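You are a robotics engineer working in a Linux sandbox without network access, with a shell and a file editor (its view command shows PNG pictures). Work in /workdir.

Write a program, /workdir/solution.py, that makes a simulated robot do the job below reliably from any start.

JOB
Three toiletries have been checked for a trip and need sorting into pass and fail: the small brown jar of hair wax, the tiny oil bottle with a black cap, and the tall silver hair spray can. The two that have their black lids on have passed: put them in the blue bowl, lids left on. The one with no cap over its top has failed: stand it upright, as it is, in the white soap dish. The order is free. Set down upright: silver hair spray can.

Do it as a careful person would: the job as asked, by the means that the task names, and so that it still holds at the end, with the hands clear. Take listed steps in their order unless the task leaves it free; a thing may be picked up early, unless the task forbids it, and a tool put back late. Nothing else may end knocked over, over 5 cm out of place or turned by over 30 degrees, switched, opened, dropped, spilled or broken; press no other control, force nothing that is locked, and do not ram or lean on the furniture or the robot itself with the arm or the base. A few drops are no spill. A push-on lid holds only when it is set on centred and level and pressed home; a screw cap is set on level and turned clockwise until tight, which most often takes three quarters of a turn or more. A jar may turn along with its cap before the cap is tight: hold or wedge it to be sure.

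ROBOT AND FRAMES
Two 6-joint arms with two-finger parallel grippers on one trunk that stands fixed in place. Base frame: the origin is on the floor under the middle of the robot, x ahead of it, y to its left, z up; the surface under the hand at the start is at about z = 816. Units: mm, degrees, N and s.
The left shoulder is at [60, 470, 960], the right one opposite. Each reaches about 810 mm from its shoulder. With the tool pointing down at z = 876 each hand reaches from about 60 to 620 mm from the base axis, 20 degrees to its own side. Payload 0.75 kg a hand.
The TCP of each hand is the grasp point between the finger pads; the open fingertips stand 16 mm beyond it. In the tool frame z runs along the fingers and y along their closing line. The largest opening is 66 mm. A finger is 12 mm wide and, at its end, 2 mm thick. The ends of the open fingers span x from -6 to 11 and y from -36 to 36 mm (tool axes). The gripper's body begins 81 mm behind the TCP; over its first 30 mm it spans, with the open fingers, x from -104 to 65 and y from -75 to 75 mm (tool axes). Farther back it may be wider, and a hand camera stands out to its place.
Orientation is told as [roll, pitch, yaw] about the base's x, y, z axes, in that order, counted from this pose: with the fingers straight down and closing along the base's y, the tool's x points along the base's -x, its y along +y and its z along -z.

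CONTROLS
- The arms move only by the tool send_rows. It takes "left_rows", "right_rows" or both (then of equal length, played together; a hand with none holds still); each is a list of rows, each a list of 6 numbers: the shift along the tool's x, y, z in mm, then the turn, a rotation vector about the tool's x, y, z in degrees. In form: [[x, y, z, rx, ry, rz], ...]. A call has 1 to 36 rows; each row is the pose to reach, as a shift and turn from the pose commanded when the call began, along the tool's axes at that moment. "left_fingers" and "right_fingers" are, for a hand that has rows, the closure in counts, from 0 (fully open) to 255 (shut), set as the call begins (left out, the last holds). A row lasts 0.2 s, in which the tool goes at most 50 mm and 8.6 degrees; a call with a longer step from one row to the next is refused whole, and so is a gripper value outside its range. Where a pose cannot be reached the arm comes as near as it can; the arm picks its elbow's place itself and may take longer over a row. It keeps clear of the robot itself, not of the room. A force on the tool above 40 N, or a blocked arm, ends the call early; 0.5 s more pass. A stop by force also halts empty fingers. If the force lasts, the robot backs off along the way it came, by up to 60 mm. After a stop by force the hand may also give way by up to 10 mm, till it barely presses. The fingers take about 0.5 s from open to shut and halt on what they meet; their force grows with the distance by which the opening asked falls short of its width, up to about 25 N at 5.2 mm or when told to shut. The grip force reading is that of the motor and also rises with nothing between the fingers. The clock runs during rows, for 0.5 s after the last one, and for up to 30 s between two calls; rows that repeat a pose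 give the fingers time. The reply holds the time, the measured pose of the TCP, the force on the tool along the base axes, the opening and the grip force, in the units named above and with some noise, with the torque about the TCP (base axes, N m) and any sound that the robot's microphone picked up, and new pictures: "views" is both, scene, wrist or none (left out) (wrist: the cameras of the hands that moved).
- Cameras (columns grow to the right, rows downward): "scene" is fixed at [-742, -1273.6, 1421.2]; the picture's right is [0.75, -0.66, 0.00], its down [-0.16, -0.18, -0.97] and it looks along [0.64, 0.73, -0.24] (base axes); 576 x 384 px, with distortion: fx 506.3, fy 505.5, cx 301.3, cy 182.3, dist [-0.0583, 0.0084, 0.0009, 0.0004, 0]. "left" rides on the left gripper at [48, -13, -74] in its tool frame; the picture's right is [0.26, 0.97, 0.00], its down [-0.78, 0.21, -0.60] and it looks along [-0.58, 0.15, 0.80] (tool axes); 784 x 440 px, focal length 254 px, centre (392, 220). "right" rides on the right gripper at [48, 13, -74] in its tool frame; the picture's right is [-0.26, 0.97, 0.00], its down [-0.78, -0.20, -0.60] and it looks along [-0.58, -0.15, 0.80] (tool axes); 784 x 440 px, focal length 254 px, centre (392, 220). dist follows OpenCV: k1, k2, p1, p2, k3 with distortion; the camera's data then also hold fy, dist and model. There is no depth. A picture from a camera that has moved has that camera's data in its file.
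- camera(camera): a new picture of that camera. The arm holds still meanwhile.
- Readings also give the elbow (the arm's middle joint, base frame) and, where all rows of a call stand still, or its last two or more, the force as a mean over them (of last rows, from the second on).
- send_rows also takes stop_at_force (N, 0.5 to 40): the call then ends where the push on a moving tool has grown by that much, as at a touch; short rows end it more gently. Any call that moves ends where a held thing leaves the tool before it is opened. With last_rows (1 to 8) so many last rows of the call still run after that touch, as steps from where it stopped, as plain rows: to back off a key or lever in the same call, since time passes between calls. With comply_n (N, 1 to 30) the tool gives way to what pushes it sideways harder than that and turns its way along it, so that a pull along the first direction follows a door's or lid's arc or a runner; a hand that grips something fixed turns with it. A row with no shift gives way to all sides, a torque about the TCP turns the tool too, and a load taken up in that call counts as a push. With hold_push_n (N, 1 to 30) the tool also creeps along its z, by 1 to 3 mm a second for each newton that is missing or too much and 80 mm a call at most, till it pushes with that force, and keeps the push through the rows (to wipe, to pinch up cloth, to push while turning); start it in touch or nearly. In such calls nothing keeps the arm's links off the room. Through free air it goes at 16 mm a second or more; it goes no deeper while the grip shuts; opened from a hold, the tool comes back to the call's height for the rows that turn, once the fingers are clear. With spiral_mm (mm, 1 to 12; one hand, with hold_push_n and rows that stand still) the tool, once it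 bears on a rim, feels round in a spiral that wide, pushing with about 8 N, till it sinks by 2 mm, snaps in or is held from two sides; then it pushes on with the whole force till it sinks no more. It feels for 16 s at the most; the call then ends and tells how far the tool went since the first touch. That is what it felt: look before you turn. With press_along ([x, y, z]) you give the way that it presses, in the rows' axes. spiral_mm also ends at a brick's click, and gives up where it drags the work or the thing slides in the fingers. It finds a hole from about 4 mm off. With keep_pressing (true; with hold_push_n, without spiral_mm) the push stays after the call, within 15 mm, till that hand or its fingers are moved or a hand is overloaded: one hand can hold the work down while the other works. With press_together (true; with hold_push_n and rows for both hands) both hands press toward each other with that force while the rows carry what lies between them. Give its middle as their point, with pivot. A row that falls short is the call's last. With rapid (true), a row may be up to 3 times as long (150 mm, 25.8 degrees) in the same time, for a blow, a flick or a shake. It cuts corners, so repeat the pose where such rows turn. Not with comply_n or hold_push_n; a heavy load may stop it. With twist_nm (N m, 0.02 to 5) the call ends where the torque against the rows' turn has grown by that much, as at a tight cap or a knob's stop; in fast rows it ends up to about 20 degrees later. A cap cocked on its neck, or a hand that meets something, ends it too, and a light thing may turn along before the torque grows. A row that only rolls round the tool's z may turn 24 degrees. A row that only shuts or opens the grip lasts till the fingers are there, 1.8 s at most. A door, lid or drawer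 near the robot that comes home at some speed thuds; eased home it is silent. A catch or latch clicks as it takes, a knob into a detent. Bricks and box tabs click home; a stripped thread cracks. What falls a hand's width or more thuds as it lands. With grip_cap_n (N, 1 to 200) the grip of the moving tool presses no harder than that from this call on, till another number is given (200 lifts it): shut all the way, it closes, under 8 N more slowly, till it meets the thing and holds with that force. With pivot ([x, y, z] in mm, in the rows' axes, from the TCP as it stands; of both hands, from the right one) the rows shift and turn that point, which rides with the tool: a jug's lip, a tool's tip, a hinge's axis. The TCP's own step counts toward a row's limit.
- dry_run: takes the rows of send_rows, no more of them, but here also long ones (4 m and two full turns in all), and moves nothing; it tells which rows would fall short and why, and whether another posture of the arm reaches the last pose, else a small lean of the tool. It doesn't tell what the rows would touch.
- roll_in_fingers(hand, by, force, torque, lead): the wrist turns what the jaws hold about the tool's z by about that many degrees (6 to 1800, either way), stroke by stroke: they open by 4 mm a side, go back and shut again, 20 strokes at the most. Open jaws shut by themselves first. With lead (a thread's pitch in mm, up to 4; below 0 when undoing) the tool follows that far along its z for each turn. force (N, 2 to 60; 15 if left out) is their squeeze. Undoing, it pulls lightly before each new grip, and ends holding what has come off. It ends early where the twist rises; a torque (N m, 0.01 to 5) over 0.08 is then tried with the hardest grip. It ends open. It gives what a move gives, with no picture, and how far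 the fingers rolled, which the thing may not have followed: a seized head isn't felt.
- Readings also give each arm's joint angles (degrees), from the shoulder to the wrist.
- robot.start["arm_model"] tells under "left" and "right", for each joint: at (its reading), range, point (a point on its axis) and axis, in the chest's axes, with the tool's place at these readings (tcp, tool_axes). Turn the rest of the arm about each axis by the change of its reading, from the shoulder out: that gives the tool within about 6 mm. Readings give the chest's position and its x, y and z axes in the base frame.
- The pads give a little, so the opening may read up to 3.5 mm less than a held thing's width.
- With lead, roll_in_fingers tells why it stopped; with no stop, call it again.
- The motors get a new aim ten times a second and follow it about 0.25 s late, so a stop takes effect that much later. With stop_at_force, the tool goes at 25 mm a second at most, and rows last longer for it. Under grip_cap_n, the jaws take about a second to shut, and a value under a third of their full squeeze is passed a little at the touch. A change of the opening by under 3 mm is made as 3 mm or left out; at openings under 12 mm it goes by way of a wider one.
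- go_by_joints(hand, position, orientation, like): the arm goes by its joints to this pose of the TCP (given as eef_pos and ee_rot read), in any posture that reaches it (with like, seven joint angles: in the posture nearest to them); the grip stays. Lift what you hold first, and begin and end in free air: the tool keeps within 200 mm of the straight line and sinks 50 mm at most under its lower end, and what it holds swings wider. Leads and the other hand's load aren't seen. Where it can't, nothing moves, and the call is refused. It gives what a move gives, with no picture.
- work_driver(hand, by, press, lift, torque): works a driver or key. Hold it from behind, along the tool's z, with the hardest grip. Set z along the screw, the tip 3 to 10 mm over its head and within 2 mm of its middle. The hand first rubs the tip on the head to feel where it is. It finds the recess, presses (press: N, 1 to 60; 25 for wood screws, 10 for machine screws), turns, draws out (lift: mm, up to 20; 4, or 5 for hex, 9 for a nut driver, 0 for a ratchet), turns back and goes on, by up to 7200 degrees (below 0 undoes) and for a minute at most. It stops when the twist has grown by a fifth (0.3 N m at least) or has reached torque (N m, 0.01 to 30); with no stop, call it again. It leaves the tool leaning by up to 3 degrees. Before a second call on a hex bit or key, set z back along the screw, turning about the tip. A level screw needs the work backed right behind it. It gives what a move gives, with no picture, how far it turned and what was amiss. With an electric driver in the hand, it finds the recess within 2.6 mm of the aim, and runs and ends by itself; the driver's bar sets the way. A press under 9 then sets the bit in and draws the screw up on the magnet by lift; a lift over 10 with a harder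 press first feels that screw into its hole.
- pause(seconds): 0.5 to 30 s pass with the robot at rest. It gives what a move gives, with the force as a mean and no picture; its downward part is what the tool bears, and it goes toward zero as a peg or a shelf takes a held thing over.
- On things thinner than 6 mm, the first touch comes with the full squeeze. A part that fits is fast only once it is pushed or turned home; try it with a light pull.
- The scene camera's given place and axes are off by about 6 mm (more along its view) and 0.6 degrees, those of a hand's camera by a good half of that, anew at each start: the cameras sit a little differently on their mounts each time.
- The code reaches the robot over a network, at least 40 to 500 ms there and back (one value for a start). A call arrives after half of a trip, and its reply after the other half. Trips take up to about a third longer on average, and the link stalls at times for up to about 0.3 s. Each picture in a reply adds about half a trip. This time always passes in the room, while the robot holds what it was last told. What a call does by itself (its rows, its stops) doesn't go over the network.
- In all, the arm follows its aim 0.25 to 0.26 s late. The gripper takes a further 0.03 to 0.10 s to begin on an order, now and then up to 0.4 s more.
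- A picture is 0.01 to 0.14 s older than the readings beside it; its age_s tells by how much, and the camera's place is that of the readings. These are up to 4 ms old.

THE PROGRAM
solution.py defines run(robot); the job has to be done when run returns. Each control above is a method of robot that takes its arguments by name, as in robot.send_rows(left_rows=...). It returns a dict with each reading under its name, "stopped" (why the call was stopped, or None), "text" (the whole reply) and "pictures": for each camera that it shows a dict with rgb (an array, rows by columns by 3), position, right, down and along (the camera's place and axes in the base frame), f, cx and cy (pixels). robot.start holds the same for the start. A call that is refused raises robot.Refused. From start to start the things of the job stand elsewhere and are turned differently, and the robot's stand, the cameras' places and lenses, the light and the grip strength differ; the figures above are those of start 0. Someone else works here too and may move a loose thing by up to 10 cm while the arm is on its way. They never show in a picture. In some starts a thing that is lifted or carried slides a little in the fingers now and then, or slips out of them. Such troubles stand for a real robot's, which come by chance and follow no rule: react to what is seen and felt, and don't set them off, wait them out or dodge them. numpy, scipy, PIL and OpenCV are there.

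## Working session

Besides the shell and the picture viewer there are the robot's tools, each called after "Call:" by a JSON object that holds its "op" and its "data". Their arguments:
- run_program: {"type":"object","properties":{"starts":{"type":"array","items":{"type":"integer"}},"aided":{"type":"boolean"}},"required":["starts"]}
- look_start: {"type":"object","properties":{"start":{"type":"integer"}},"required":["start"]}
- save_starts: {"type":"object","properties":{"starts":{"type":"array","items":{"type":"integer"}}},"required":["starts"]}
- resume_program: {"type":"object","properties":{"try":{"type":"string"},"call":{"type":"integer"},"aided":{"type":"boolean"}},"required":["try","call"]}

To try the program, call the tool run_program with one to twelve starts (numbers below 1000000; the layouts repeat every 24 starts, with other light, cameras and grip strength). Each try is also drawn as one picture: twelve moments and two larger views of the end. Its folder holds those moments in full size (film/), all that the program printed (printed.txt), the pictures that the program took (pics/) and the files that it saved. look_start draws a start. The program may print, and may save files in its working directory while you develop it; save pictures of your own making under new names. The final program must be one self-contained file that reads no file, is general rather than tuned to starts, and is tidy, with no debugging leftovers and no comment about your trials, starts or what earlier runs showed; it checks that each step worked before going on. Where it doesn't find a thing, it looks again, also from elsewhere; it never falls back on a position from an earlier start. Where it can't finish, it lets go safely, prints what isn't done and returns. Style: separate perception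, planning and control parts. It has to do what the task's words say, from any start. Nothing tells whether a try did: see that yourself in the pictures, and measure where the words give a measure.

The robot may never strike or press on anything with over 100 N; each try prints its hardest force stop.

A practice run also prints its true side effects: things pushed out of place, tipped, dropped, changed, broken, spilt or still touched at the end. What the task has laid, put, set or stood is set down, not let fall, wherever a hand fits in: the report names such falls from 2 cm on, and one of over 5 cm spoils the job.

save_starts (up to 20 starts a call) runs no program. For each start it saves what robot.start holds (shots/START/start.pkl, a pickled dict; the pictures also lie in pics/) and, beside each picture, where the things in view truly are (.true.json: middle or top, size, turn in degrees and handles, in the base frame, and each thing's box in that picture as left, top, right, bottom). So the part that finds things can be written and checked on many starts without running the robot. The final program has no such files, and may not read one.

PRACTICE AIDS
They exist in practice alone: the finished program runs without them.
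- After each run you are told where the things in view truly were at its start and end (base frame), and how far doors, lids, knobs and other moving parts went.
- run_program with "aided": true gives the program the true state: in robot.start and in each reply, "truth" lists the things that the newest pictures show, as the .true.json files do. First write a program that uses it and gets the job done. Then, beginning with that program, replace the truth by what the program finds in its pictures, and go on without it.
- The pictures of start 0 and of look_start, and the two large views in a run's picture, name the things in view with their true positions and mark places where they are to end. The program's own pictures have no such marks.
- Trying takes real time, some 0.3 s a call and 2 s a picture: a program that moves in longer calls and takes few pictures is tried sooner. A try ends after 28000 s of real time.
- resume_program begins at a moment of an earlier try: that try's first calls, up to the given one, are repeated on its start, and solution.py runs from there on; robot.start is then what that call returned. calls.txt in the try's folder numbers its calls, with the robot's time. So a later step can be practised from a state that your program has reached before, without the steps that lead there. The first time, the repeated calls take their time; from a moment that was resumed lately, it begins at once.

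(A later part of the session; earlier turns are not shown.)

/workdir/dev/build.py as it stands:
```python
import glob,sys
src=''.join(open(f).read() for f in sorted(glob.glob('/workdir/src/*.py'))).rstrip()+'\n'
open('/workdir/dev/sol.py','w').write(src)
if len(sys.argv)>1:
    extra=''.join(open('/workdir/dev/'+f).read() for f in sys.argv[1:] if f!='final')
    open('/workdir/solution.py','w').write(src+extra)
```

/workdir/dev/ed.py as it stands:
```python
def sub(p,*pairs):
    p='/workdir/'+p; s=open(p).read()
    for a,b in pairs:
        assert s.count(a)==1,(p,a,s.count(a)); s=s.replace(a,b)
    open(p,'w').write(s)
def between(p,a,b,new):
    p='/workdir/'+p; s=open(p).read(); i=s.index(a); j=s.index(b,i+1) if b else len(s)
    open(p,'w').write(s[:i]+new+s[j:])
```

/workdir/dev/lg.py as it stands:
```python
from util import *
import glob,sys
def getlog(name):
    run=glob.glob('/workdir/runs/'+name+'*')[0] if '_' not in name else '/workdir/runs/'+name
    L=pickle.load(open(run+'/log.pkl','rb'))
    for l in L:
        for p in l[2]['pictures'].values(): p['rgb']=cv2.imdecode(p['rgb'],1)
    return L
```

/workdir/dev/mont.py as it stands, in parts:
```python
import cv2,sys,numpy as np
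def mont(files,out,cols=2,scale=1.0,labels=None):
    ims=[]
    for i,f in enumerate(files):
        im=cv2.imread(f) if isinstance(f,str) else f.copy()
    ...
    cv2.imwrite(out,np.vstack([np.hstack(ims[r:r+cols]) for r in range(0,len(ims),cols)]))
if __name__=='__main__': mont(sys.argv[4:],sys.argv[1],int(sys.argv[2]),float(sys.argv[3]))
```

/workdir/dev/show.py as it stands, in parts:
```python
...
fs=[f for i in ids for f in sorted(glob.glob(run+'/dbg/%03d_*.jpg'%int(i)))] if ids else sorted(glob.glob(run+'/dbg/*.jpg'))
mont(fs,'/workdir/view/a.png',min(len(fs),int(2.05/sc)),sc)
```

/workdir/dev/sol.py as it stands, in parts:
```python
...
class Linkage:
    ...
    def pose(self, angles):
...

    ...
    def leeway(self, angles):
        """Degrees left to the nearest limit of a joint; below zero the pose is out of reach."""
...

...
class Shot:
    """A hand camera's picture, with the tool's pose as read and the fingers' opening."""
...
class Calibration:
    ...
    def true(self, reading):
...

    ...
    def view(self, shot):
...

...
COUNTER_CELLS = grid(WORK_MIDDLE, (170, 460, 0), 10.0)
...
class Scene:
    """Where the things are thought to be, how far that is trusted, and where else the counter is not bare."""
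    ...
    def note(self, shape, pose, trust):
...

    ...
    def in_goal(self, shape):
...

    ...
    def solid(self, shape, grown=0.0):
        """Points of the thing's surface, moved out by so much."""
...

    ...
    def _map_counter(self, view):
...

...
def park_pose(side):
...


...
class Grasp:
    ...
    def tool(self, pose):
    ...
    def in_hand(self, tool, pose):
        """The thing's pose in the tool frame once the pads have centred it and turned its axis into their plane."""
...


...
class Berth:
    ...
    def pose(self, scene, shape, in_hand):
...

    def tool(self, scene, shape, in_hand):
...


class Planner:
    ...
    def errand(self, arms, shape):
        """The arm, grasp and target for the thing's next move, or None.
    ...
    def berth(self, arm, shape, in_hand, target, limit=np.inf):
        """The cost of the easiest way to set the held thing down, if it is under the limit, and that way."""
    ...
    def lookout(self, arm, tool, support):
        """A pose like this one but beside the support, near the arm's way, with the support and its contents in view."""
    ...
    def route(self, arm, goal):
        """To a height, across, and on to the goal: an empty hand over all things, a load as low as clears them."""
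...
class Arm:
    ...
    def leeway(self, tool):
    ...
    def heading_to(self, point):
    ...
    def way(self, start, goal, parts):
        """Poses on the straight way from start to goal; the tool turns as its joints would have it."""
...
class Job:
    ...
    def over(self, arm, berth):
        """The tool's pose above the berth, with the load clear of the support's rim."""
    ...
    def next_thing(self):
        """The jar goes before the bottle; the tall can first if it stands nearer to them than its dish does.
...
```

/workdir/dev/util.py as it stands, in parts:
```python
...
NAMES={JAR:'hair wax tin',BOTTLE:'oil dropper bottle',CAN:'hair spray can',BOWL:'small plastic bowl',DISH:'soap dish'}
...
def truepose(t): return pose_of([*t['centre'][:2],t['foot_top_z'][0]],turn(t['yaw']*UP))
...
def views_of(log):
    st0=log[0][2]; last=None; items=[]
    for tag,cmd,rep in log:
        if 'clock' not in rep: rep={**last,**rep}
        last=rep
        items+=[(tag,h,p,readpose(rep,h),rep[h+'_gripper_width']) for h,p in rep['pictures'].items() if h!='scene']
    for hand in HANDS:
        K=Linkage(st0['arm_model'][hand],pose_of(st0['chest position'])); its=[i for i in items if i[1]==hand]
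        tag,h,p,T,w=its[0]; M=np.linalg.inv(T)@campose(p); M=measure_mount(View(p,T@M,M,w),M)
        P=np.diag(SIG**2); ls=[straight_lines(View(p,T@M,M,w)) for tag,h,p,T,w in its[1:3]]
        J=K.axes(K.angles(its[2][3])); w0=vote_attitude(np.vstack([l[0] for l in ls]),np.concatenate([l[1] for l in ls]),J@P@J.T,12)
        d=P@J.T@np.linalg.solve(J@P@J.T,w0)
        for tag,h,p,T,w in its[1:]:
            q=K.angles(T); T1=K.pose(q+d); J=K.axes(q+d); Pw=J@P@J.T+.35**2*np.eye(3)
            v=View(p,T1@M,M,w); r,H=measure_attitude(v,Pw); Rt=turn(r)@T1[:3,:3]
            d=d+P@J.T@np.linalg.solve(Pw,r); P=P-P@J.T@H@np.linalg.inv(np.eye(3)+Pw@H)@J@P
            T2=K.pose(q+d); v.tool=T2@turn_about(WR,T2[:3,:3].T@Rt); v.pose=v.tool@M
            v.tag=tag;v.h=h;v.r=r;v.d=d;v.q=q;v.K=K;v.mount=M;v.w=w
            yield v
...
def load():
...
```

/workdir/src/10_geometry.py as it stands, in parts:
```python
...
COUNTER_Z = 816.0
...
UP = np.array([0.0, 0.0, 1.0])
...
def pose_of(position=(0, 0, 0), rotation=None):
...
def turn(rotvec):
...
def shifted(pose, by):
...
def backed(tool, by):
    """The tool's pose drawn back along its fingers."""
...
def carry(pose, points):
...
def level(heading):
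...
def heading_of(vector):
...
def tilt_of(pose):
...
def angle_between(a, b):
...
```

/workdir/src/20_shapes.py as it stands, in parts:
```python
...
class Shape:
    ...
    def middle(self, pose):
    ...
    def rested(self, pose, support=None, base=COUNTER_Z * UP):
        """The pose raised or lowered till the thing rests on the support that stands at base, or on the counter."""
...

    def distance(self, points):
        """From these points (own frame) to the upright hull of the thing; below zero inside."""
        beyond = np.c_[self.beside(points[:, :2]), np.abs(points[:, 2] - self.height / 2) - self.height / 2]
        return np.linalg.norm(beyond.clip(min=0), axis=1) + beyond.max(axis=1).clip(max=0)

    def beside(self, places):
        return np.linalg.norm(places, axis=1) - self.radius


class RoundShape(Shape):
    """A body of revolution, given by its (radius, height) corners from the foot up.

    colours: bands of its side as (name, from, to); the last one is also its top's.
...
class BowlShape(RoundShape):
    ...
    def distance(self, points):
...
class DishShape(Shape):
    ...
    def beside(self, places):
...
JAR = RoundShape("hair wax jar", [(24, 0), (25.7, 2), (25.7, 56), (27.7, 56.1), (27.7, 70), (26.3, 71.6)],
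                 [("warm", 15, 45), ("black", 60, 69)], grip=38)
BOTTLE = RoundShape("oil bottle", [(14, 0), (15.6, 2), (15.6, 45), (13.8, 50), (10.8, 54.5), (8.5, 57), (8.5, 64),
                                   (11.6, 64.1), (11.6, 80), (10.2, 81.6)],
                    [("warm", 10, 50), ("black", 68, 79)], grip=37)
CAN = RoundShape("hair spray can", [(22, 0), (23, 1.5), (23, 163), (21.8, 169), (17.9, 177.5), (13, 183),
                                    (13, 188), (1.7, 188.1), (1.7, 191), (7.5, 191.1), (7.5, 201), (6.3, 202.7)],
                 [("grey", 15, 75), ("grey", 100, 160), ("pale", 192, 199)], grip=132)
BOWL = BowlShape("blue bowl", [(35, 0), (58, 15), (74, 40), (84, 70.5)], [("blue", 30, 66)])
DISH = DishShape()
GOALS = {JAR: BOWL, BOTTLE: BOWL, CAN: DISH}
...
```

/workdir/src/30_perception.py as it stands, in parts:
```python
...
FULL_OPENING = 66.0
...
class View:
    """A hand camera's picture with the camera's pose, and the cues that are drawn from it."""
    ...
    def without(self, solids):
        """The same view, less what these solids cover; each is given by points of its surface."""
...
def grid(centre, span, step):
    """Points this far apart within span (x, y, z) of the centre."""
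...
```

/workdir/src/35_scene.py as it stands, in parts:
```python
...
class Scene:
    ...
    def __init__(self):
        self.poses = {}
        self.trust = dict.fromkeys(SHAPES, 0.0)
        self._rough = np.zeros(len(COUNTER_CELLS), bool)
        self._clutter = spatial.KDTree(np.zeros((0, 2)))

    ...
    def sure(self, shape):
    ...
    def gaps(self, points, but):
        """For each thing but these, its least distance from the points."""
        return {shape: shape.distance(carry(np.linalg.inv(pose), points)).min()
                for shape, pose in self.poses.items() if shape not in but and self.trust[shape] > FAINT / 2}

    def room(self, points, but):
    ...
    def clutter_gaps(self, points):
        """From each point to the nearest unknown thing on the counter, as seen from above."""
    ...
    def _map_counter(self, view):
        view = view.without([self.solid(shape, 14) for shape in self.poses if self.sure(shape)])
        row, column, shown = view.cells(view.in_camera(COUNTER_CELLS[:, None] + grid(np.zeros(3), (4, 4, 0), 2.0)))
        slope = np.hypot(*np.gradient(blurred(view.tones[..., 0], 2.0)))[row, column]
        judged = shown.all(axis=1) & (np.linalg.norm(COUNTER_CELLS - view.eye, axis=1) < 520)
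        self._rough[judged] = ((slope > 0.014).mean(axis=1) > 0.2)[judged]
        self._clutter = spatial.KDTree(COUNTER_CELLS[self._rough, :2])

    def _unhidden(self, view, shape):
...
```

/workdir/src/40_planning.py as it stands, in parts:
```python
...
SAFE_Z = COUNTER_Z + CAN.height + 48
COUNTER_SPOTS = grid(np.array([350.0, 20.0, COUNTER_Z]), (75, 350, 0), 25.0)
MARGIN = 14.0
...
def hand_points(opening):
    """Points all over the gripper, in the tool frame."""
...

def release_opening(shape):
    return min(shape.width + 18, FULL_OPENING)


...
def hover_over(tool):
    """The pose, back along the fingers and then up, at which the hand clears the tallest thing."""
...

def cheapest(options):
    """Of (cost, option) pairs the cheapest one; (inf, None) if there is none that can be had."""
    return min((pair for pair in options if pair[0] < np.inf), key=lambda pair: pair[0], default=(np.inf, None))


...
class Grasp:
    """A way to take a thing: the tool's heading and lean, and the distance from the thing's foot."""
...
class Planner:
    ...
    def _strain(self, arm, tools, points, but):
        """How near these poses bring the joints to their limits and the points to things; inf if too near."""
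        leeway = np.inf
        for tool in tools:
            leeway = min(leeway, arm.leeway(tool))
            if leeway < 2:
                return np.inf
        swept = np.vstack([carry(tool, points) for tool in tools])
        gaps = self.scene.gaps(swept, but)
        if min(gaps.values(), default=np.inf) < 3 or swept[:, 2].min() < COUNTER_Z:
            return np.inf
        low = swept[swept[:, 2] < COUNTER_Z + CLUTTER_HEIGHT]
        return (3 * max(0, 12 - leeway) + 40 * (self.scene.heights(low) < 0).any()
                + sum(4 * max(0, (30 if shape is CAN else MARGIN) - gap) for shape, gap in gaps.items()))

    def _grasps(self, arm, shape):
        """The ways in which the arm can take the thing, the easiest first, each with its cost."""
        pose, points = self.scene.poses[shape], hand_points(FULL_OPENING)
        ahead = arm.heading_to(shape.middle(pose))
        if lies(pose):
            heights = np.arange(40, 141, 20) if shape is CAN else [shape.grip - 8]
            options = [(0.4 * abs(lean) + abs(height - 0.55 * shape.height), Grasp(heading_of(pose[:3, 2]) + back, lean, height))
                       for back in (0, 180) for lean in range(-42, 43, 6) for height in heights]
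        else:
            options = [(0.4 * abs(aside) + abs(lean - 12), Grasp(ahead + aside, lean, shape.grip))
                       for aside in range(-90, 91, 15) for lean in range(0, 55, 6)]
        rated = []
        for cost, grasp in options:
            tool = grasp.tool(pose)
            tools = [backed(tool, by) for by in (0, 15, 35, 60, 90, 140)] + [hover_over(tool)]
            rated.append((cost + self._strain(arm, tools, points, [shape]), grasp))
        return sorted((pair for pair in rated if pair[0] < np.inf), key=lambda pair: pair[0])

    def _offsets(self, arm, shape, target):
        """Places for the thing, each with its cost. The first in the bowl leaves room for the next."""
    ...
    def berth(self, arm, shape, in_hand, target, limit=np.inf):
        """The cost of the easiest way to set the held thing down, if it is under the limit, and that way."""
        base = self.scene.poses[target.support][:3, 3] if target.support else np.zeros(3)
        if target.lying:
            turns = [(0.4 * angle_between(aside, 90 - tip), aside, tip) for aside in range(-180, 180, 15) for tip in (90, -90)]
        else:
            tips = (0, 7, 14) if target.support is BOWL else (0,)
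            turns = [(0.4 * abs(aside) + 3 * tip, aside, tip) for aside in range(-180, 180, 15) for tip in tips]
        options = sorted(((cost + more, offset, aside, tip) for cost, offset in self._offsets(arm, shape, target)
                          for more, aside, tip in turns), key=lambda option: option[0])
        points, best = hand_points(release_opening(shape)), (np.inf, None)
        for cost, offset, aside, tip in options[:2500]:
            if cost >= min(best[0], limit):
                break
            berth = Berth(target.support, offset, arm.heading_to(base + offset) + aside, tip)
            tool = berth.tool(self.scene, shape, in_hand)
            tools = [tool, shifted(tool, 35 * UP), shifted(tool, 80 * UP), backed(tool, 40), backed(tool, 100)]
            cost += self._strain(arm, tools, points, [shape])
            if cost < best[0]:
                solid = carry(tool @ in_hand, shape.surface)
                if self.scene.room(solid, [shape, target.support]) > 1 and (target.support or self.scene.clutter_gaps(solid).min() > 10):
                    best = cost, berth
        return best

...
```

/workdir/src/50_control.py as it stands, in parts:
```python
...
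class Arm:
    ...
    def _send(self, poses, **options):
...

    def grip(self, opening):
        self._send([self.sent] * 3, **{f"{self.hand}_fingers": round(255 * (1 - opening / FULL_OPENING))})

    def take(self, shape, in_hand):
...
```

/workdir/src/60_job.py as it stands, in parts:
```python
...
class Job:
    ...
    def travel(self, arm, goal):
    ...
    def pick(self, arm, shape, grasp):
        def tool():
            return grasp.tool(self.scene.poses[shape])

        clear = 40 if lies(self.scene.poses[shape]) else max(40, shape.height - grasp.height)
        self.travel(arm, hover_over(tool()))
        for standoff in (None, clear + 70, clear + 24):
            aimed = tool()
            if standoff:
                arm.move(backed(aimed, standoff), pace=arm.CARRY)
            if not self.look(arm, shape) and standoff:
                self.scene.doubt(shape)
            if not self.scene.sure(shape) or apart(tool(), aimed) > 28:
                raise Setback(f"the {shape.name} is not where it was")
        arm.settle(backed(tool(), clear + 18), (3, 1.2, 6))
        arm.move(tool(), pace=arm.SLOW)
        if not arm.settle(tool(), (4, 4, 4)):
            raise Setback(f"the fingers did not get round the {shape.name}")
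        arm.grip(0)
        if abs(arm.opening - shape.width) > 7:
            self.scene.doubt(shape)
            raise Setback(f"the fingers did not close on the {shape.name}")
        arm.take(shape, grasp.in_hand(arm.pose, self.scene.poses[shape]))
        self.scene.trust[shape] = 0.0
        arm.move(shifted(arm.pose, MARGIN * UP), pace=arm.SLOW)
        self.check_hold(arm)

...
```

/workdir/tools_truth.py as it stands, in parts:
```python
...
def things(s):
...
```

```bash
cd /workdir/dev && cat > plan_test.py <<'EOF'
from util import *
import glob,sys,types
SN={JAR:'jar',BOTTLE:'bot',CAN:'can',BOWL:'bowl',DISH:'dish',None:'ctr'}
def layout(s):
    T={}
    for f in glob.glob(f'/workdir/shots/{s}/pics/*.true.json'):
        d=json.load(open(f)); d=d if isinstance(d,list) else d.get('things',d)
        for t in d:
            if 'centre' in t: T[t['name']]=t
    st=pickle.load(open(f'/workdir/shots/{s}/start.pkl','rb')); job=Job(types.SimpleNamespace(start=st))
    for sh,n in NAMES.items():
        job.scene.note(sh,truepose(T[n]) if n in T else shifted(truepose(T[NAMES[JAR]]),[-40,80,0]),.9)
    c=np.array(T['pumice stone']['centre'] if 'pumice stone' in T else np.add(T[NAMES[JAR]]['centre'],[110,10,0]))
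    job.scene._clutter=spatial.KDTree(COUNTER_CELLS[(((COUNTER_CELLS[:,:2]-c[:2])/[44,30])**2).sum(1)<1.2,:2])
    for a in job.arms: a.reading=park_pose(a.side); a.view=a.calibration.view(Shot(st['pictures'][a.hand],a.reading,46))
    return job
def chain(job,sh,n=4):
    out=[]
    for k in range(n):
        t=time.process_time(); e=job.planner.errand(job.arms,sh)
        if e is None: out.append('NONE %.0fs'%(time.process_time()-t)); return out,False
        arm,g,tg=e; P=job.scene.poses[sh]; arm.reading=g.tool(P); ih=g.in_hand(arm.reading,P); arm.load,arm.in_hand,arm.opening=sh,ih,sh.width; job.scene.trust[sh]=0
        c,b=job.planner.berth(arm,sh,ih,tg); goal=job.over(arm,b); hs=[]
        for p in ([job.planner.lookout(arm,goal,tg.support)] if tg.support else [])+[goal]:
            r=job.planner.route(arm,p); hs.append(int(carry(r[0]@ih,sh.surface)[:,2].min()-816))
            lw=min(arm.leeway(x) for a0,a1 in zip([arm.pose]+r,r) for x in arm.way(a0,a1,np.linspace(0,1,9)))
            if lw<0: hs.append('LW%.0f'%lw)
            arm.reading=p
        job.scene.note(sh,b.pose(job.scene,sh,ih),.9); arm.load=None
        out.append(f'{arm.hand[0]} L{g.lean} h{g.height}>{SN[tg.support]}{"~" if tg.lying else ""} tip{b.tip} o{np.linalg.norm(b.offset) if tg.support else 0:.0f} c{c:.0f} {hs} {time.process_time()-t:.0f}s'.replace("'",''))
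        if job.scene.in_goal(sh): return out,True
    return out,False
if __name__=='__main__':
    for s in range(24):
        job=layout(s); line=[]
        while (sh:=job.next_thing()):
            o,ok=chain(job,sh); job.done.add(sh); line.append(SN[sh]+('' if ok else ' FAIL')+': '+' | '.join(o))
        print(s,' ; '.join(line))
EOF
python3 plan_test.py 2>&1 | cut -c1-260 | tail -30
```

```text
0 can: l L18 h132>dish tip0 o0 c0 [15, 39] 0s ; jar: r L12 h38>bowl tip0 o18 c6 [24, 88] 1s ; bot: r L6 h37>bowl tip0 o34 c79 [47, 91] 6s
1 can: l L12 h132>dish tip0 o0 c0 [14, 39] 0s ; jar: r L12 h38>bowl tip0 o18 c6 [24, 88] 1s ; bot: r L18 h37>bowl tip0 o34 c98 [54, 91] 8s
2 can: l L12 h132>dish tip0 o0 c0 [14, 39] 0s ; jar: r L18 h38>bowl tip0 o18 c11 [29, 88] 1s ; bot: r L24 h37>bowl tip0 o34 c105 [39, 91] 10s
3 can: l L12 h132>dish tip0 o0 c0 [14, 39] 0s ; jar: r L18 h38>bowl tip0 o18 c11 [44, 88] 1s ; bot: r L24 h37>bowl tip0 o34 c105 [30, 88] 11s
4 can: l L12 h132>dish tip0 o0 c0 [15, 39] 0s ; jar: r L12 h38>bowl tip0 o18 c6 [30, 88] 1s ; bot: r L12 h37>bowl tip0 o34 c89 [39, 91] 6s
5 can: l L12 h132>dish tip0 o0 c0 [15, 39] 0s ; jar: r L12 h38>bowl tip0 o18 c6 [24, 88] 1s ; bot: r L18 h37>bowl tip0 o34 c98 [51, 91] 8s
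6 can: l L12 h132>dish tip0 o0 c0 [15, 38] 0s ; jar: r L12 h38>bowl tip0 o18 c6 [39, 88] 1s ; bot: r L18 h37>bowl tip0 o34 c98 [51, 91] 6s
7 can: l L12 h132>dish tip0 o0 c0 [15, 38] 0s ; jar: r L12 h38>bowl tip0 o18 c6 [45, 88] 1s ; bot: r L18 h37>bowl tip0 o34 c98 [51, 91] 7s
8 can: l L12 h132>dish tip0 o0 c0 [14, 39] 0s ; jar: r L12 h38>bowl tip0 o18 c6 [33, 85] 1s ; bot: r L12 h37>bowl tip0 o34 c89 [59, 91] 7s
9 can: l L12 h132>dish tip0 o0 c0 [14, 39] 0s ; jar: r L12 h38>bowl tip0 o18 c6 [23, 88] 1s ; bot: r L18 h37>bowl tip0 o34 c98 [30, 88] 8s
10 can: l L12 h132>dish tip0 o0 c0 [14, 38] 0s ; jar: r L12 h38>bowl tip0 o18 c6 [24, 88] 1s ; bot: r L12 h37>bowl tip0 o34 c89 [60, 94] 7s
11 can: l L12 h132>dish tip0 o0 c0 [15, 38] 0s ; jar: r L12 h38>bowl tip0 o18 c6 [23, 85] 1s ; bot: r L18 h37>bowl tip0 o34 c98 [38, 91] 8s
12 can: l L12 h132>dish tip0 o0 c0 [15, 39] 0s ; jar: r L12 h38>bowl tip0 o18 c6 [24, 88] 1s ; bot: r L12 h37>bowl tip0 o34 c89 [57, 91] 7s
13 can: l L12 h132>dish tip0 o0 c0 [14, 38] 0s ; jar: r L12 h38>bowl tip0 o18 c6 [23, 88] 1s ; bot: r L18 h37>bowl tip0 o34 c98 [38, 91] 8s
14 can: l L12 h132>dish tip0 o0 c0 [15, 39] 0s ; jar: r L12 h38>bowl tip0 o18 c6 [36, 85] 1s ; bot: r L18 h37>bowl tip0 o34 c98 [51, 91] 6s
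15 can: l L12 h132>dish tip0 o0 c0 [14, 38] 0s ; jar: r L12 h38>bowl tip0 o18 c6 [23, 88] 0s ; bot: r L6 h37>bowl tip0 o34 c79 [74, 94] 6s
16 can: l L12 h132>dish tip0 o0 c0 [15, 39] 0s ; jar: r L12 h38>bowl tip0 o18 c6 [23, 88] 1s ; bot: r L6 h37>bowl tip0 o34 c80 [60, 91] 6s
17 can: l L12 h132>dish tip0 o0 c0 [15, 38] 0s ; jar: r L12 h38>bowl tip0 o18 c6 [24, 88] 1s ; bot: r L18 h37>bowl tip0 o34 c98 [30, 88] 7s
18 can: l L12 h132>dish tip0 o0 c0 [15, 39] 0s ; jar: r L12 h38>bowl tip0 o18 c6 [36, 88] 1s ; bot: r L18 h37>bowl tip0 o34 c98 [41, 91] 8s
19 jar: r L12 h38>bowl tip0 o18 c6 [27, 88] 1s ; bot: r L12 h37>bowl tip0 o34 c89 [56, 91] 6s ; can: l L12 h132>dish tip0 o0 c0 [14, 39] 0s
20 can: l L12 h132>dish tip0 o0 c0 [15, 39] 0s ; jar: r L12 h38>bowl tip0 o18 c6 [24, 88] 1s ; bot: r L6 h37>bowl tip0 o34 c79 [47, 91] 6s
21 can: l L12 h132>dish tip0 o0 c0 [15, 38] 0s ; jar: r L12 h38>bowl tip0 o18 c6 [24, 88] 0s ; bot: r L12 h37>bowl tip0 o34 c89 [45, 91] 5s
22 can: l L12 h132>dish tip0 o0 c0 [15, 39] 0s ; jar: r L12 h38>bowl tip0 o18 c6 [24, 88] 1s ; bot: r L6 h37>bowl tip0 o34 c79 [59, 91] 7s
23 can: l L12 h132>dish tip0 o0 c0 [15, 39] 0s ; jar: r L12 h38>bowl tip0 o18 c6 [24, 88] 1s ; bot: r L12 h37>bowl tip0 o34 c89 [57, 91] 7s
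```

```bash
cd /workdir/dev && cat > replay.py <<'EOF'
from lg import *
SH={'jar':JAR,'bot':BOTTLE,'can':CAN,'bowl':BOWL,'dish':DISH}
def views(run,upto=9999,only=None):
    L=getlog(run); V=pickle.load(open('/workdir/runs/'+run+'/views.pkl','rb'))
    shots=[i for i,l in enumerate(L) if i and l[2]['pictures']]
    for v,i in zip(V,shots):
        if i>upto: break
        if only and i not in only: continue
        h,p=next(iter(L[i][2]['pictures'].items())); a=v['arms'][h]
        view=View(p,v['pose'],a['mount'],L[i][2][h+'_gripper_width']); view.raw=view
        if a['load']: view=view.without([carry(a['pose']@a['in_hand'],SH[a['load']].surface)])
        yield i,view,v,a,L
def scene_of(d):
    sc=Scene()
    for k,(P,t) in d.items(): sc.note(SH[k],P,t)
    return sc
EOF
cat > clut.py <<'EOF'
from replay import *
ims=[]
for run in sys.argv[1:]:
    sc=Scene()
    for i,view,v,a,L in views(run,52):
        for k,(P,t) in v['after'].items(): sc.note(SH[k],P,t)
        if a['load']: sc.trust[SH[a['load']]]=0
        sc._map_counter(view)
        if i in (9,) or i==[j for j,l in enumerate(L) if l[0].startswith('grip<pick')][0]-3 or i==[j for j,l in enumerate(L) if l[0].startswith('grip<pick')][1]-3:
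            im=np.full((200,480,3),255,np.uint8); px=lambda p:(int(240-(p[1]-40)/2),int(190-(p[0]-210)/2))
            for c in COUNTER_CELLS[sc._rough]: cv2.circle(im,px(c),2,(0,0,255),-1)
            for sh in sc.poses:
                for p in sc.solid(sh): cv2.circle(im,px(p),0,(0,150,0),-1)
            for t in {t['name']:t for l in L[:20] for t in l[2]['truth'] if t['name']=='pumice stone'}.values(): cv2.circle(im,px(t['centre']),20,(255,0,0),1)
            cv2.putText(im,f'{run} {i}',(2,196),0,.4,0); cv2.rectangle(im,(0,0),(479,199),0); ims.append(im)
while len(ims)%3: ims.append(ims[0]*0)
cv2.imwrite('/workdir/view/a.png',np.vstack([np.hstack(ims[k:k+3]) for k in range(0,len(ims),3)]))
EOF
python3 clut.py 006_start0 006_start11 007_start2 007_start4 007_start8
```

```text
(no output)
```

View /workdir/view/a.png

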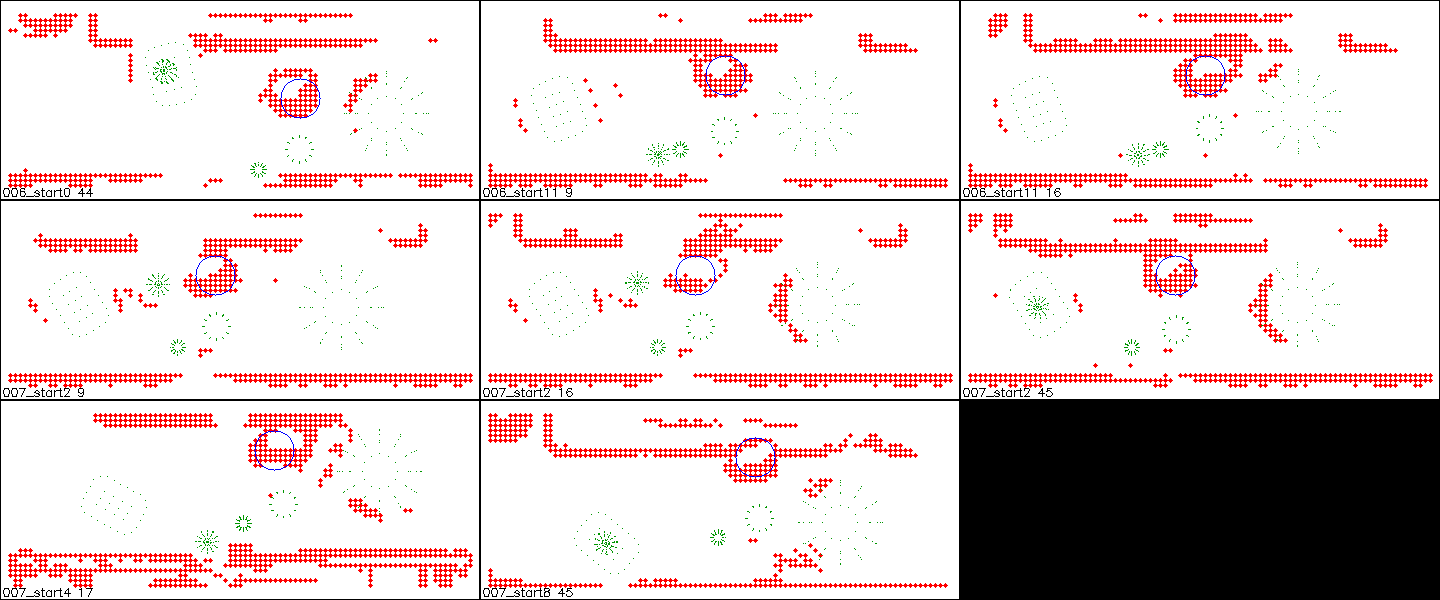

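```bash
cd /workdir && python3 - <<'EOF'
import sys; sys.path.insert(0,'dev')
from ed import *
sub('src/35_scene.py',
 ("        self._rough = np.zeros(len(COUNTER_CELLS), bool)\n","        self._rough = np.full(len(COUNTER_CELLS), 0.5)\n"),
 ('''        self._rough[judged] = ((slope > 0.014).mean(axis=1) > 0.2)[judged]
        self._clutter = spatial.KDTree(COUNTER_CELLS[self._rough, :2])
''','''        self._rough[judged] = (self._rough + ((slope > 0.016).mean(axis=1) > 0.2))[judged] / 2
        for shape in known:
            self._rough[shape.distance(carry(np.linalg.inv(self.poses[shape]), COUNTER_CELLS + 10 * UP)) < 14] = 0
        self._clutter = spatial.KDTree(COUNTER_CELLS[self._rough > 0.65, :2])
'''),
 ('''        view = view.without([self.solid(shape, 14) for shape in self.poses if self.sure(shape)])
''','''        known = [shape for shape in self.poses if self.sure(shape)]
        view = view.without([self.solid(shape, 14) for shape in known])
'''))
sub('src/20_shapes.py',
 ('''    def distance(self, points):
        radii = np.arange''','''    def wall_distance(self, points):
        radii = np.arange'''),
 ('''    def beside(self, places):
        return np.linalg.norm(places, axis=1) - self.radius
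''','''    def beside(self, places):
        return np.linalg.norm(places, axis=1) - self.radius

    def wall_distance(self, points):
        """From these points (own frame) to what would stop a hand."""
        return self.distance(points)
'''))
sub('src/35_scene.py',("{shape: shape.distance(carry(np.linalg.inv(pose), points)).min()","{shape: shape.wall_distance(carry(np.linalg.inv(pose), points)).min()"))
sub('src/40_planning.py',
 ("COUNTER_SPOTS = grid(np.array([350.0, 20.0, COUNTER_Z]), (75, 350, 0), 25.0)","COUNTER_SPOTS = grid(np.array([360.0, 20.0, COUNTER_Z]), (60, 360, 0), 20.0)"),
 ('''        options = sorted(((cost + more, offset, aside, tip) for cost, offset in self._offsets(arm, shape, target)
                          for more, aside, tip in turns), key=lambda option: option[0])
''','''        offsets = self._offsets(arm, shape, target)
        least = cheapest(offsets)[0]
        options = sorted(((cost - least + more, offset, aside, tip) for cost, offset in offsets for more, aside, tip in turns),
                         key=lambda option: option[0])
'''))
EOF
sed -i 's/COUNTER_CELLS\[sc._rough\]/COUNTER_CELLS[sc._rough>.65]/' dev/clut.py; python3 dev/build.py && cd dev && cat > plan_fall.py <<'EOF'
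from plan_test import *
sh={'can':CAN,'jar':JAR,'bot':BOTTLE}[sys.argv[1]]
for k in range(int(sys.argv[2]),int(sys.argv[3])):
    rng=np.random.default_rng(k); job=layout(k%24); P=job.scene.poses
    if sh is not CAN: P[CAN]=shifted(P[DISH],10*UP)
    if sh is BOTTLE: P[JAR]=shifted(P[BOWL],[10,8,7])
    a,b=P[sh][:3,3],P[GOALS[sh]][:3,3]
    while 1:
        h=rng.uniform(0,360); foot=a+rng.uniform(0,.8)*(b-a)*[1,1,0]+np.r_[rng.normal(0,25,2),0]+sh.radius*level(h)
        Q=sh.rested(pose_of(foot,turn(h*UP)@turn([0,90,0]))); S=carry(Q,sh.surface); m=sh.middle(Q)
        if job.scene.room(S,[sh])>0 and job.scene.clutter_gaps(S).min()>5 and 260<m[0]<480: break
    P[sh]=Q; o,ok=chain(job,sh)
    print(k,m[:2].astype(int),'h%.0f'%((h-job.arms[0 if m[1]>0 else 1].heading_to(m)+180)%360-180),'' if ok else 'FAIL',' | '.join(o),flush=True)
EOF
(timeout 500 python3 plan_fall.py can 0 14 > /tmp/a.txt 2>&1 &  timeout 500 python3 plan_fall.py can 14 28 > /tmp/b.txt 2>&1; wait); cat /tmp/a.txt /tmp/b.txt | cut -c1-200
```

```text
0 [363  18] h-98  r L-6 h140>ctr tip0 o0 c30 [134] 1s | l L12 h132>dish tip0 o0 c0 [14, 39] 0s
1 [302 199] h-114  l L-18 h120>ctr tip0 o0 c24 [117] 8s | l L12 h132>dish tip0 o0 c0 [15, 38] 0s
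2 [473 170] h-3  l L0 h80>ctr tip0 o0 c30 [77] 0s | l L12 h132>dish tip0 o0 c0 [15, 39] 0s
3 [262 417] h158  l L-24 h120>ctr tip0 o0 c18 [117] 1s | l L12 h132>dish tip0 o0 c0 [14, 39] 0s
4 [429 141] h-5  l L0 h100>ctr tip0 o0 c32 [96] 0s | l L12 h132>dish tip0 o0 c0 [14, 39] 0s
5 [306 250] h-177  l L12 h120>ctr tip0 o0 c36 [111] 1s | l L12 h132>dish tip0 o0 c0 [15, 39] 0s
6 [282 235] h-120  l L-36 h120>ctr tip0 o0 c12 [117] 1s | l L12 h132>dish tip0 o0 c0 [14, 39] 0s
7 [430 264] h27  l L-6 h120>ctr tip0 o0 c24 [116] 1s | l L12 h132>dish tip0 o0 c0 [14, 38] 0s
8 [458 232] h97  l L-36 h120>ctr tip0 o0 c12 [116] 1s | l L12 h132>dish tip0 o0 c0 [35, 39] 0s
9 [417 175] h-7  l L0 h120>ctr tip0 o0 c30 [117] 0s | l L12 h132>dish tip0 o0 c0 [15, 39] 0s
10 [305 157] h-124  l L-42 h140>ctr tip0 o0 c12 [134] 5s | l L12 h132>dish tip0 o0 c0 [15, 39] 0s
11 [479 219] h12  l L0 h100>ctr tip0 o0 c30 [96] 0s | l L12 h132>dish tip0 o0 c0 [15, 38] 0s
12 [462 103] h12  l L6 h100>ctr tip0 o0 c44 [96] 1s | l L12 h132>dish tip0 o0 c0 [14, 38] 0s
13 [371 179] h31  l L-6 h120>ctr tip0 o0 c25 [116] 1s | l L12 h132>dish tip0 o0 c0 [14, 39] 0s
14 [300 202] h-146  l L-36 h120>ctr tip0 o0 c12 [117] 1s | l L12 h132>dish tip0 o0 c0 [15, 39] 0s
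15 [266  76] h-48  l L-6 h100>ctr tip0 o0 c28 [95] 1s | l L12 h132>dish tip0 o0 c0 [14, 39] 0s
16 [281 146] h-100  l L0 h120>ctr tip0 o0 c30 [117] 1s | l L12 h132>dish tip0 o0 c0 [15, 39] 0s
17 [351 272] h111  l L-36 h120>ctr tip0 o0 c12 [117] 1s | l L12 h132>dish tip0 o0 c0 [15, 38] 0s
18 [468 274] h15  l L0 h120>ctr tip0 o0 c30 [117] 0s | l L12 h132>dish tip0 o0 c0 [14, 38] 0s
19 [316 314] h179  l L6 h120>ctr tip0 o0 c37 [110] 1s | l L12 h132>dish tip0 o0 c0 [14, 38] 0s
20 [275 121] h-154  l L-24 h120>ctr tip0 o0 c18 [117] 1s | l L12 h132>dish tip0 o0 c0 [15, 39] 0s
21 [353 161] h-86  r L-42 h120>ctr tip0 o0 c0 [117] 2s | l L12 h132>dish tip0 o0 c0 [15, 39] 0s
22 [273 178] h-174  l L12 h120>ctr tip0 o0 c36 [111] 1s | l L12 h132>dish tip0 o0 c0 [14, 39] 0s
23 [293 248] h149  l L-36 h120>ctr tip0 o0 c12 [117] 1s | l L12 h132>dish tip0 o0 c0 [15, 39] 0s
24 [347  74] h-145  l L-36 h120>ctr tip0 o0 c12 [117] 1s | l L12 h132>dish tip0 o0 c0 [15, 39] 0s
25 [474 269] h84  l L-12 h120>ctr tip0 o0 c24 [117] 1s | l L12 h132>dish tip0 o0 c0 [36, 39] 0s
26 [473 317] h91  l L-18 h100>ctr tip0 o0 c24 [110] 4s | l L12 h132>dish tip0 o0 c0 [38, 39] 0s
27 [469 191] h-16  l L0 h100>ctr tip0 o0 c53 [96] 1s | l L12 h132>dish tip0 o0 c0 [15, 39] 0s
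```

```bash
cd /workdir && python3 - <<'EOF'
import sys; sys.path.insert(0,'dev')
from ed import *
sub('src/40_planning.py',
 ('''        """How near these poses bring the joints to their limits and the points to things; inf if too near."""
        leeway = np.inf
''','''        """How flat these poses are, and how near they bring joints to their limits and the points to things."""
        leeway, lean = np.inf, 180 - tilt_of(tools[0])
        if lean > 75:
            return np.inf
'''),
 ("        return (3 * max(0, 12 - leeway) + 40 *","        return (3 * max(0, 12 - leeway) + 2 * max(0, lean - 54) + 40 *"))
EOF
python3 dev/build.py logwrap.py && cd dev && (timeout 280 python3 plan_fall.py can 0 28 > /tmp/a.txt 2>&1 &  (timeout 140 python3 plan_fall.py jar 0 10;timeout 140 python3 plan_fall.py bot 0 10) > /tmp/b.txt 2>&1; wait); cat /tmp/a.txt /tmp/b.txt | sed 's/ tip0//g; s/ o0//g; s/| l L12 h132>dish.*/ok/' | cut -c1-170
```

```text
0 [363  18] h-98  r L24 h80>ctr c104 [72] 4s | l L18 h132>dish c0 [15, 39] 0s
1 [302 199] h-114  l L-42 h140>ctr c11 [135] 6s ok
2 [473 170] h-3 FAIL l L0 h80>ctr~ tip90 c15 [26] 3s | l L0 h120>ctr~ tip90 c8 [32] 4s | l L0 h120>ctr~ tip90 c8 [33] 4s | l L0 h120>ctr~ tip90 c8 [33] 4s
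3 [262 417] h158  l L-36 h100>ctr c13 [96] 3s ok
4 [429 141] h-5 FAIL l L0 h100>ctr~ tip90 c0 [30] 3s | l L0 h100>ctr~ tip90 c0 [15] 3s | l L0 h100>ctr~ tip90 c0 [15] 3s | l L0 h100>ctr~ tip90 c0 [15] 3s
5 [306 250] h-177  l L18 h120>ctr c72 [110] 3s ok
6 [282 235] h-120  l L-36 h120>ctr c12 [117] 4s ok
7 [430 264] h27  l L-18 h60>ctr c79 [56] 7s ok
8 [458 232] h97  l L-36 h120>ctr c12 [116] 4s ok
9 [417 175] h-7 FAIL l L0 h120>ctr~ tip90 c8 [15] 3s | l L0 h120>ctr~ tip90 c8 [15] 5s | l L0 h120>ctr~ tip90 c8 [15] 5s | l L0 h120>ctr~ tip90 c8 [15] 5s
10 [305 157] h-124  l L-42 h140>ctr c12 [134] 2s ok
11 [479 219] h12 FAIL l L6 h120>ctr~ tip90 c8 [14] 4s | l L0 h120>ctr~ tip90 c8 [15] 5s | l L0 h120>ctr~ tip90 c8 [15] 5s | l L0 h120>ctr~ tip90 c8 [15] 5s
12 [462 103] h12 FAIL l L6 h100>ctr~ tip90 c14 [39] 4s | l L0 h120>ctr~ tip90 c11 [39] 3s | l L0 h120>ctr~ tip90 c11 [39] 3s | l L0 h120>ctr~ tip90 c11 [39] 3s
13 [371 179] h31  l L-18 h60>ctr c86 [56] 6s ok
14 [300 202] h-146  l L-36 h120>ctr c12 [117] 1s ok
15 [266  76] h-48  r L18 h100>ctr c78 [90] 10s ok
16 [281 146] h-100  l L18 h120>ctr c72 [111] 6s ok
17 [351 272] h111  l L-36 h120>ctr c12 [117] 4s ok
18 [468 274] h15 FAIL l L0 h120>ctr~ tip90 c12 [15] 5s | l L0 h120>ctr~ tip90 c12 [15] 6s | l L0 h120>ctr~ tip90 c12 [15] 6s | l L0 h120>ctr~ tip90 c12 [15] 6s
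19 [316 314] h179  l L18 h120>ctr c72 [120] 3s ok
20 [275 121] h-154  l L-36 h120>ctr c12 [116] 3s ok
21 [353 161] h-86  r L-42 h120>ctr c0 [117] 5s ok
22 [273 178] h-174  l L18 h120>ctr c72 [111] 2s ok
23 [293 248] h149  l L-36 h120>ctr c12 [117] 4s ok
24 [347  74] h-145  l L-36 h120>ctr c12 [117] 4s ok
25 [474 269] h84  l L-36 h100>ctr c12 [96] 4s ok
26 [473 317] h91  l L-36 h80>ctr c18 [78] 7s ok
27 [469 191] h-16 FAIL l L6 h120>ctr~ tip90 c8 [41] 5s | l L0 h120>ctr~ tip90 c8 [33] 3s | l L0 h120>ctr~ tip90 c8 [33] 3s | l L0 h120>ctr~ tip90 c8 [32] 3s
0 [ 273 -172] h175 FAIL NONE 0s
1 [314  22] h173  r L12 h30>ctr~ tip90 c0 [14] 4s | l L-6 h30>ctr~ tip90 c0 [27] 7s | r L-30 h30>ctr c31 [45] 8s | r L12 h38>bowl o18 c1 [24, 88] 1s
2 [324  21] h154  r L12 h30>ctr~ tip90 c0 [14] 8s | l L-30 h30>ctr c30 [26] 7s | r L12 h38>bowl o18 c1 [23, 88] 1s
3 [329  54] h91  l L-30 h30>ctr c83 [53] 2s | r L12 h38>bowl o18 c1 [45, 88] 1s
4 [ 335 -134] h168  r L-30 h30>ctr c36 [27] 0s | r L12 h38>bowl o18 c1 [29, 88] 1s
5 [437 -53] h-28 FAIL NONE 0s
6 [311 -27] h-178 FAIL l L12 h30>ctr~ tip90 c4 [83] 2s | l L6 h30>ctr~ tip90 c0 [15] 1s | l L6 h30>ctr~ tip90 c0 [14] 1s | l L6 h30>ctr~ tip90 c0 [14] 1s
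7 [320  20] h168 FAIL r L-12 h30>ctr~ tip-90 c13 [14] 1s | l L-6 h30>ctr~ tip90 c0 [30] 3s | l L6 h30>ctr~ tip90 c0 [14] 2s | l L6 h30>ctr~ tip90 c0 [15] 2s
8 [372   7] h122 FAIL NONE 0s
9 [344 -56] h-102 FAIL l L18 h30>ctr~ tip90 c0 [78] 7s | l L12 h30>ctr~ tip90 c0 [15] 3s | l L12 h30>ctr~ tip90 c0 [14] 5s | l L12 h30>ctr~ tip90 c0 [15] 5s
0 [ 338 -136] h-99 FAIL l L24 h29>ctr~ tip90 c6 [20] 7s | l L24 h29>ctr~ tip90 c6 [15] 5s | l L24 h29>ctr~ tip90 c6 [15] 5s | l L24 h29>ctr~ tip90 c6 [15] 5s
1 [290  68] h172  r L18 h29>ctr~ tip90 c0 [15] 9s | l L-42 h29>ctr c14 [29] 11s | r L18 h37>bowl o36 c29 [56, 91] 7s
2 [294  75] h153  l L-30 h29>ctr c36 [29] 10s | r L12 h37>bowl o36 c19 [32, 91] 6s
3 [355 130] h80  l L-36 h29>ctr c18 [30] 15s | l L12 h37>bowl o52 c51 [15, 88] 7s
4 [312 -73] h161  r L-36 h29>ctr c18 [27] 5s | r L12 h37>bowl o36 c19 [36, 91] 5s
5 [403   0] h-34  r L12 h29>ctr~ tip90 c0 [45] 4s | l L-30 h29>ctr c30 [30] 10s | r L12 h37>bowl o36 c19 [54, 91] 6s
6 [285  38] h-55 FAIL l L0 h29>ctr~ tip90 c0 [15] 7s | l L0 h29>ctr~ tip90 c0 [15] 2s | l L0 h29>ctr~ tip90 c0 [15] 2s | l L0 h29>ctr~ tip90 c0 [15] 2s
```

```bash
cd /workdir && python3 - <<'EOF'
import sys; sys.path.insert(0,'dev')
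from ed import *
sub('src/40_planning.py',
 ('''def release_opening(shape):
    return min(shape.width + 18, FULL_OPENING)
''','''def opening_for(shape):
    return min(shape.width + 20, FULL_OPENING)
'''),
 ("self.scene.poses[shape], hand_points(FULL_OPENING)","self.scene.poses[shape], hand_points(opening_for(shape))"),
 ("hand_points(release_opening(shape))","hand_points(opening_for(shape))"),
 ("turns = [(0.4 * angle_between(aside, 90 - tip), aside, tip) for aside in range(-180, 180, 15) for tip in (90, -90)]",
  "turns = [(abs(angle_between(aside, 90 - tip) - 120), aside, tip)\n                     for aside in range(-180, 180, 15) for tip in (90, -90)]"),
 ('''            cost += self._strain(arm, tools, points, [shape])
            if cost < best[0]:
''','''            cost += self._strain(arm, tools, points, [shape])
            if cost < best[0] and target.lying:
                regrasp = Grasp(heading_of((tool @ in_hand)[:3, 2]), -33, shape.grip - 8).tool(tool @ in_hand)
                cost += self._strain(arm, approach_to(regrasp), points, [shape])
            if cost < best[0]:
'''),
 ('''            tool = grasp.tool(pose)
            tools = [backed(tool, by) for by in (0, 15, 35, 60, 90, 140)] + [hover_over(tool)]
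            rated.append((cost + self._strain(arm, tools, points, [shape]), grasp))
''','''            rated.append((cost + self._strain(arm, approach_to(grasp.tool(pose)), points, [shape]), grasp))
'''),
 ('''def cheapest(''','''def approach_to(tool):
    return [backed(tool, by) for by in (0, 15, 35, 60, 90, 140)] + [hover_over(tool)]


def cheapest('''))
sub('src/60_job.py',("release_opening(shape)","opening_for(shape)"),
 ('''        self.travel(arm, hover_over(tool()))
''','''        self.travel(arm, hover_over(tool()))
        arm.grip(opening_for(shape))
'''))
sub('src/50_control.py',('''    def grip(self, opening):
        self._send(''','''    def grip(self, opening):
        if abs(opening - self.opening) > 1:
            self._send('''))
EOF
python3 dev/build.py logwrap.py && cd dev && (timeout 280 python3 plan_fall.py can 0 28 > /tmp/a.txt 2>&1 &  (timeout 140 python3 plan_fall.py jar 0 10;timeout 140 python3 plan_fall.py bot 0 10) > /tmp/b.txt 2>&1; wait); cat /tmp/a.txt /tmp/b.txt | sed 's/ tip0//g; s/ o0//g; s/| l L12 h132>dish.*/ok/' | grep -E "FAIL|~" | cut -c1-170
```

```text
2 [473 170] h-3  l L0 h80>ctr~ tip90 c44 [86] 6s | l L-30 h120>ctr c30 [158] 4s ok
4 [429 141] h-5  l L6 h120>ctr~ tip90 c7 [84] 3s | l L-36 h120>ctr c12 [117] 3s ok
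9 [417 175] h-7  l L0 h120>ctr~ tip90 c23 [96] 4s | l L-30 h120>ctr c30 [116] 4s ok
11 [479 219] h12  l L6 h120>ctr~ tip90 c22 [86] 5s | l L-30 h120>ctr c30 [117] 4s ok
12 [462 103] h12  l L12 h120>ctr~ tip90 c31 [78] 5s | l L-36 h120>ctr c12 [125] 4s ok
18 [468 274] h15  l L0 h120>ctr~ tip90 c16 [75] 5s | l L-36 h120>ctr c12 [161] 4s ok
27 [469 191] h-16  l L6 h120>ctr~ tip90 c50 [80] 9s | l L-30 h120>ctr c30 [143] 4s ok
0 [ 273 -172] h175 FAIL NONE 0s
1 [314  22] h173  r L12 h30>ctr~ tip90 c8 [14] 4s | r L-42 h30>ctr c12 [27] 11s | r L12 h38>bowl o18 c1 [24, 88] 1s
2 [324  21] h154  l L6 h30>ctr~ tip-90 c0 [15] 8s | l L-30 h30>ctr c30 [26] 7s | r L12 h38>bowl o18 c1 [23, 88] 1s
5 [437 -53] h-28 FAIL NONE 0s
6 [311 -27] h-178  l L12 h30>ctr~ tip90 c29 [83] 3s | r L-36 h30>ctr c32 [26] 6s | r L12 h38>bowl o18 c1 [45, 88] 1s
7 [320  20] h168  l L6 h30>ctr~ tip-90 c60 [60] 4s | l L-36 h30>ctr c30 [27] 8s | l L30 h38>bowl o18 c45 [51, 88] 1s
8 [372   7] h122 FAIL NONE 0s
9 [344 -56] h-102  r L0 h30>ctr~ tip90 c14 [78] 7s | r L-42 h30>ctr c12 [27] 11s | r L12 h38>bowl o18 c1 [24, 88] 1s
0 [ 338 -136] h-99  r L0 h29>ctr~ tip-90 c36 [78] 10s | r L-36 h29>ctr c18 [50] 7s | r L6 h37>bowl o36 c14 [47, 91] 4s
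1 [290  68] h172  l L0 h29>ctr~ tip-90 c0 [14] 9s | r L-36 h29>ctr c12 [27] 8s | r L18 h37>bowl o36 c31 [57, 91] 7s
5 [403   0] h-34  r L12 h29>ctr~ tip90 c18 [48] 4s | l L-42 h29>ctr c12 [27] 11s | r L6 h37>bowl o36 c13 [53, 91] 5s
6 [285  38] h-55  l L0 h29>ctr~ tip90 c0 [15] 7s | l L-42 h29>ctr c12 [29] 8s | r L12 h37>bowl o36 c21 [54, 91] 3s
```

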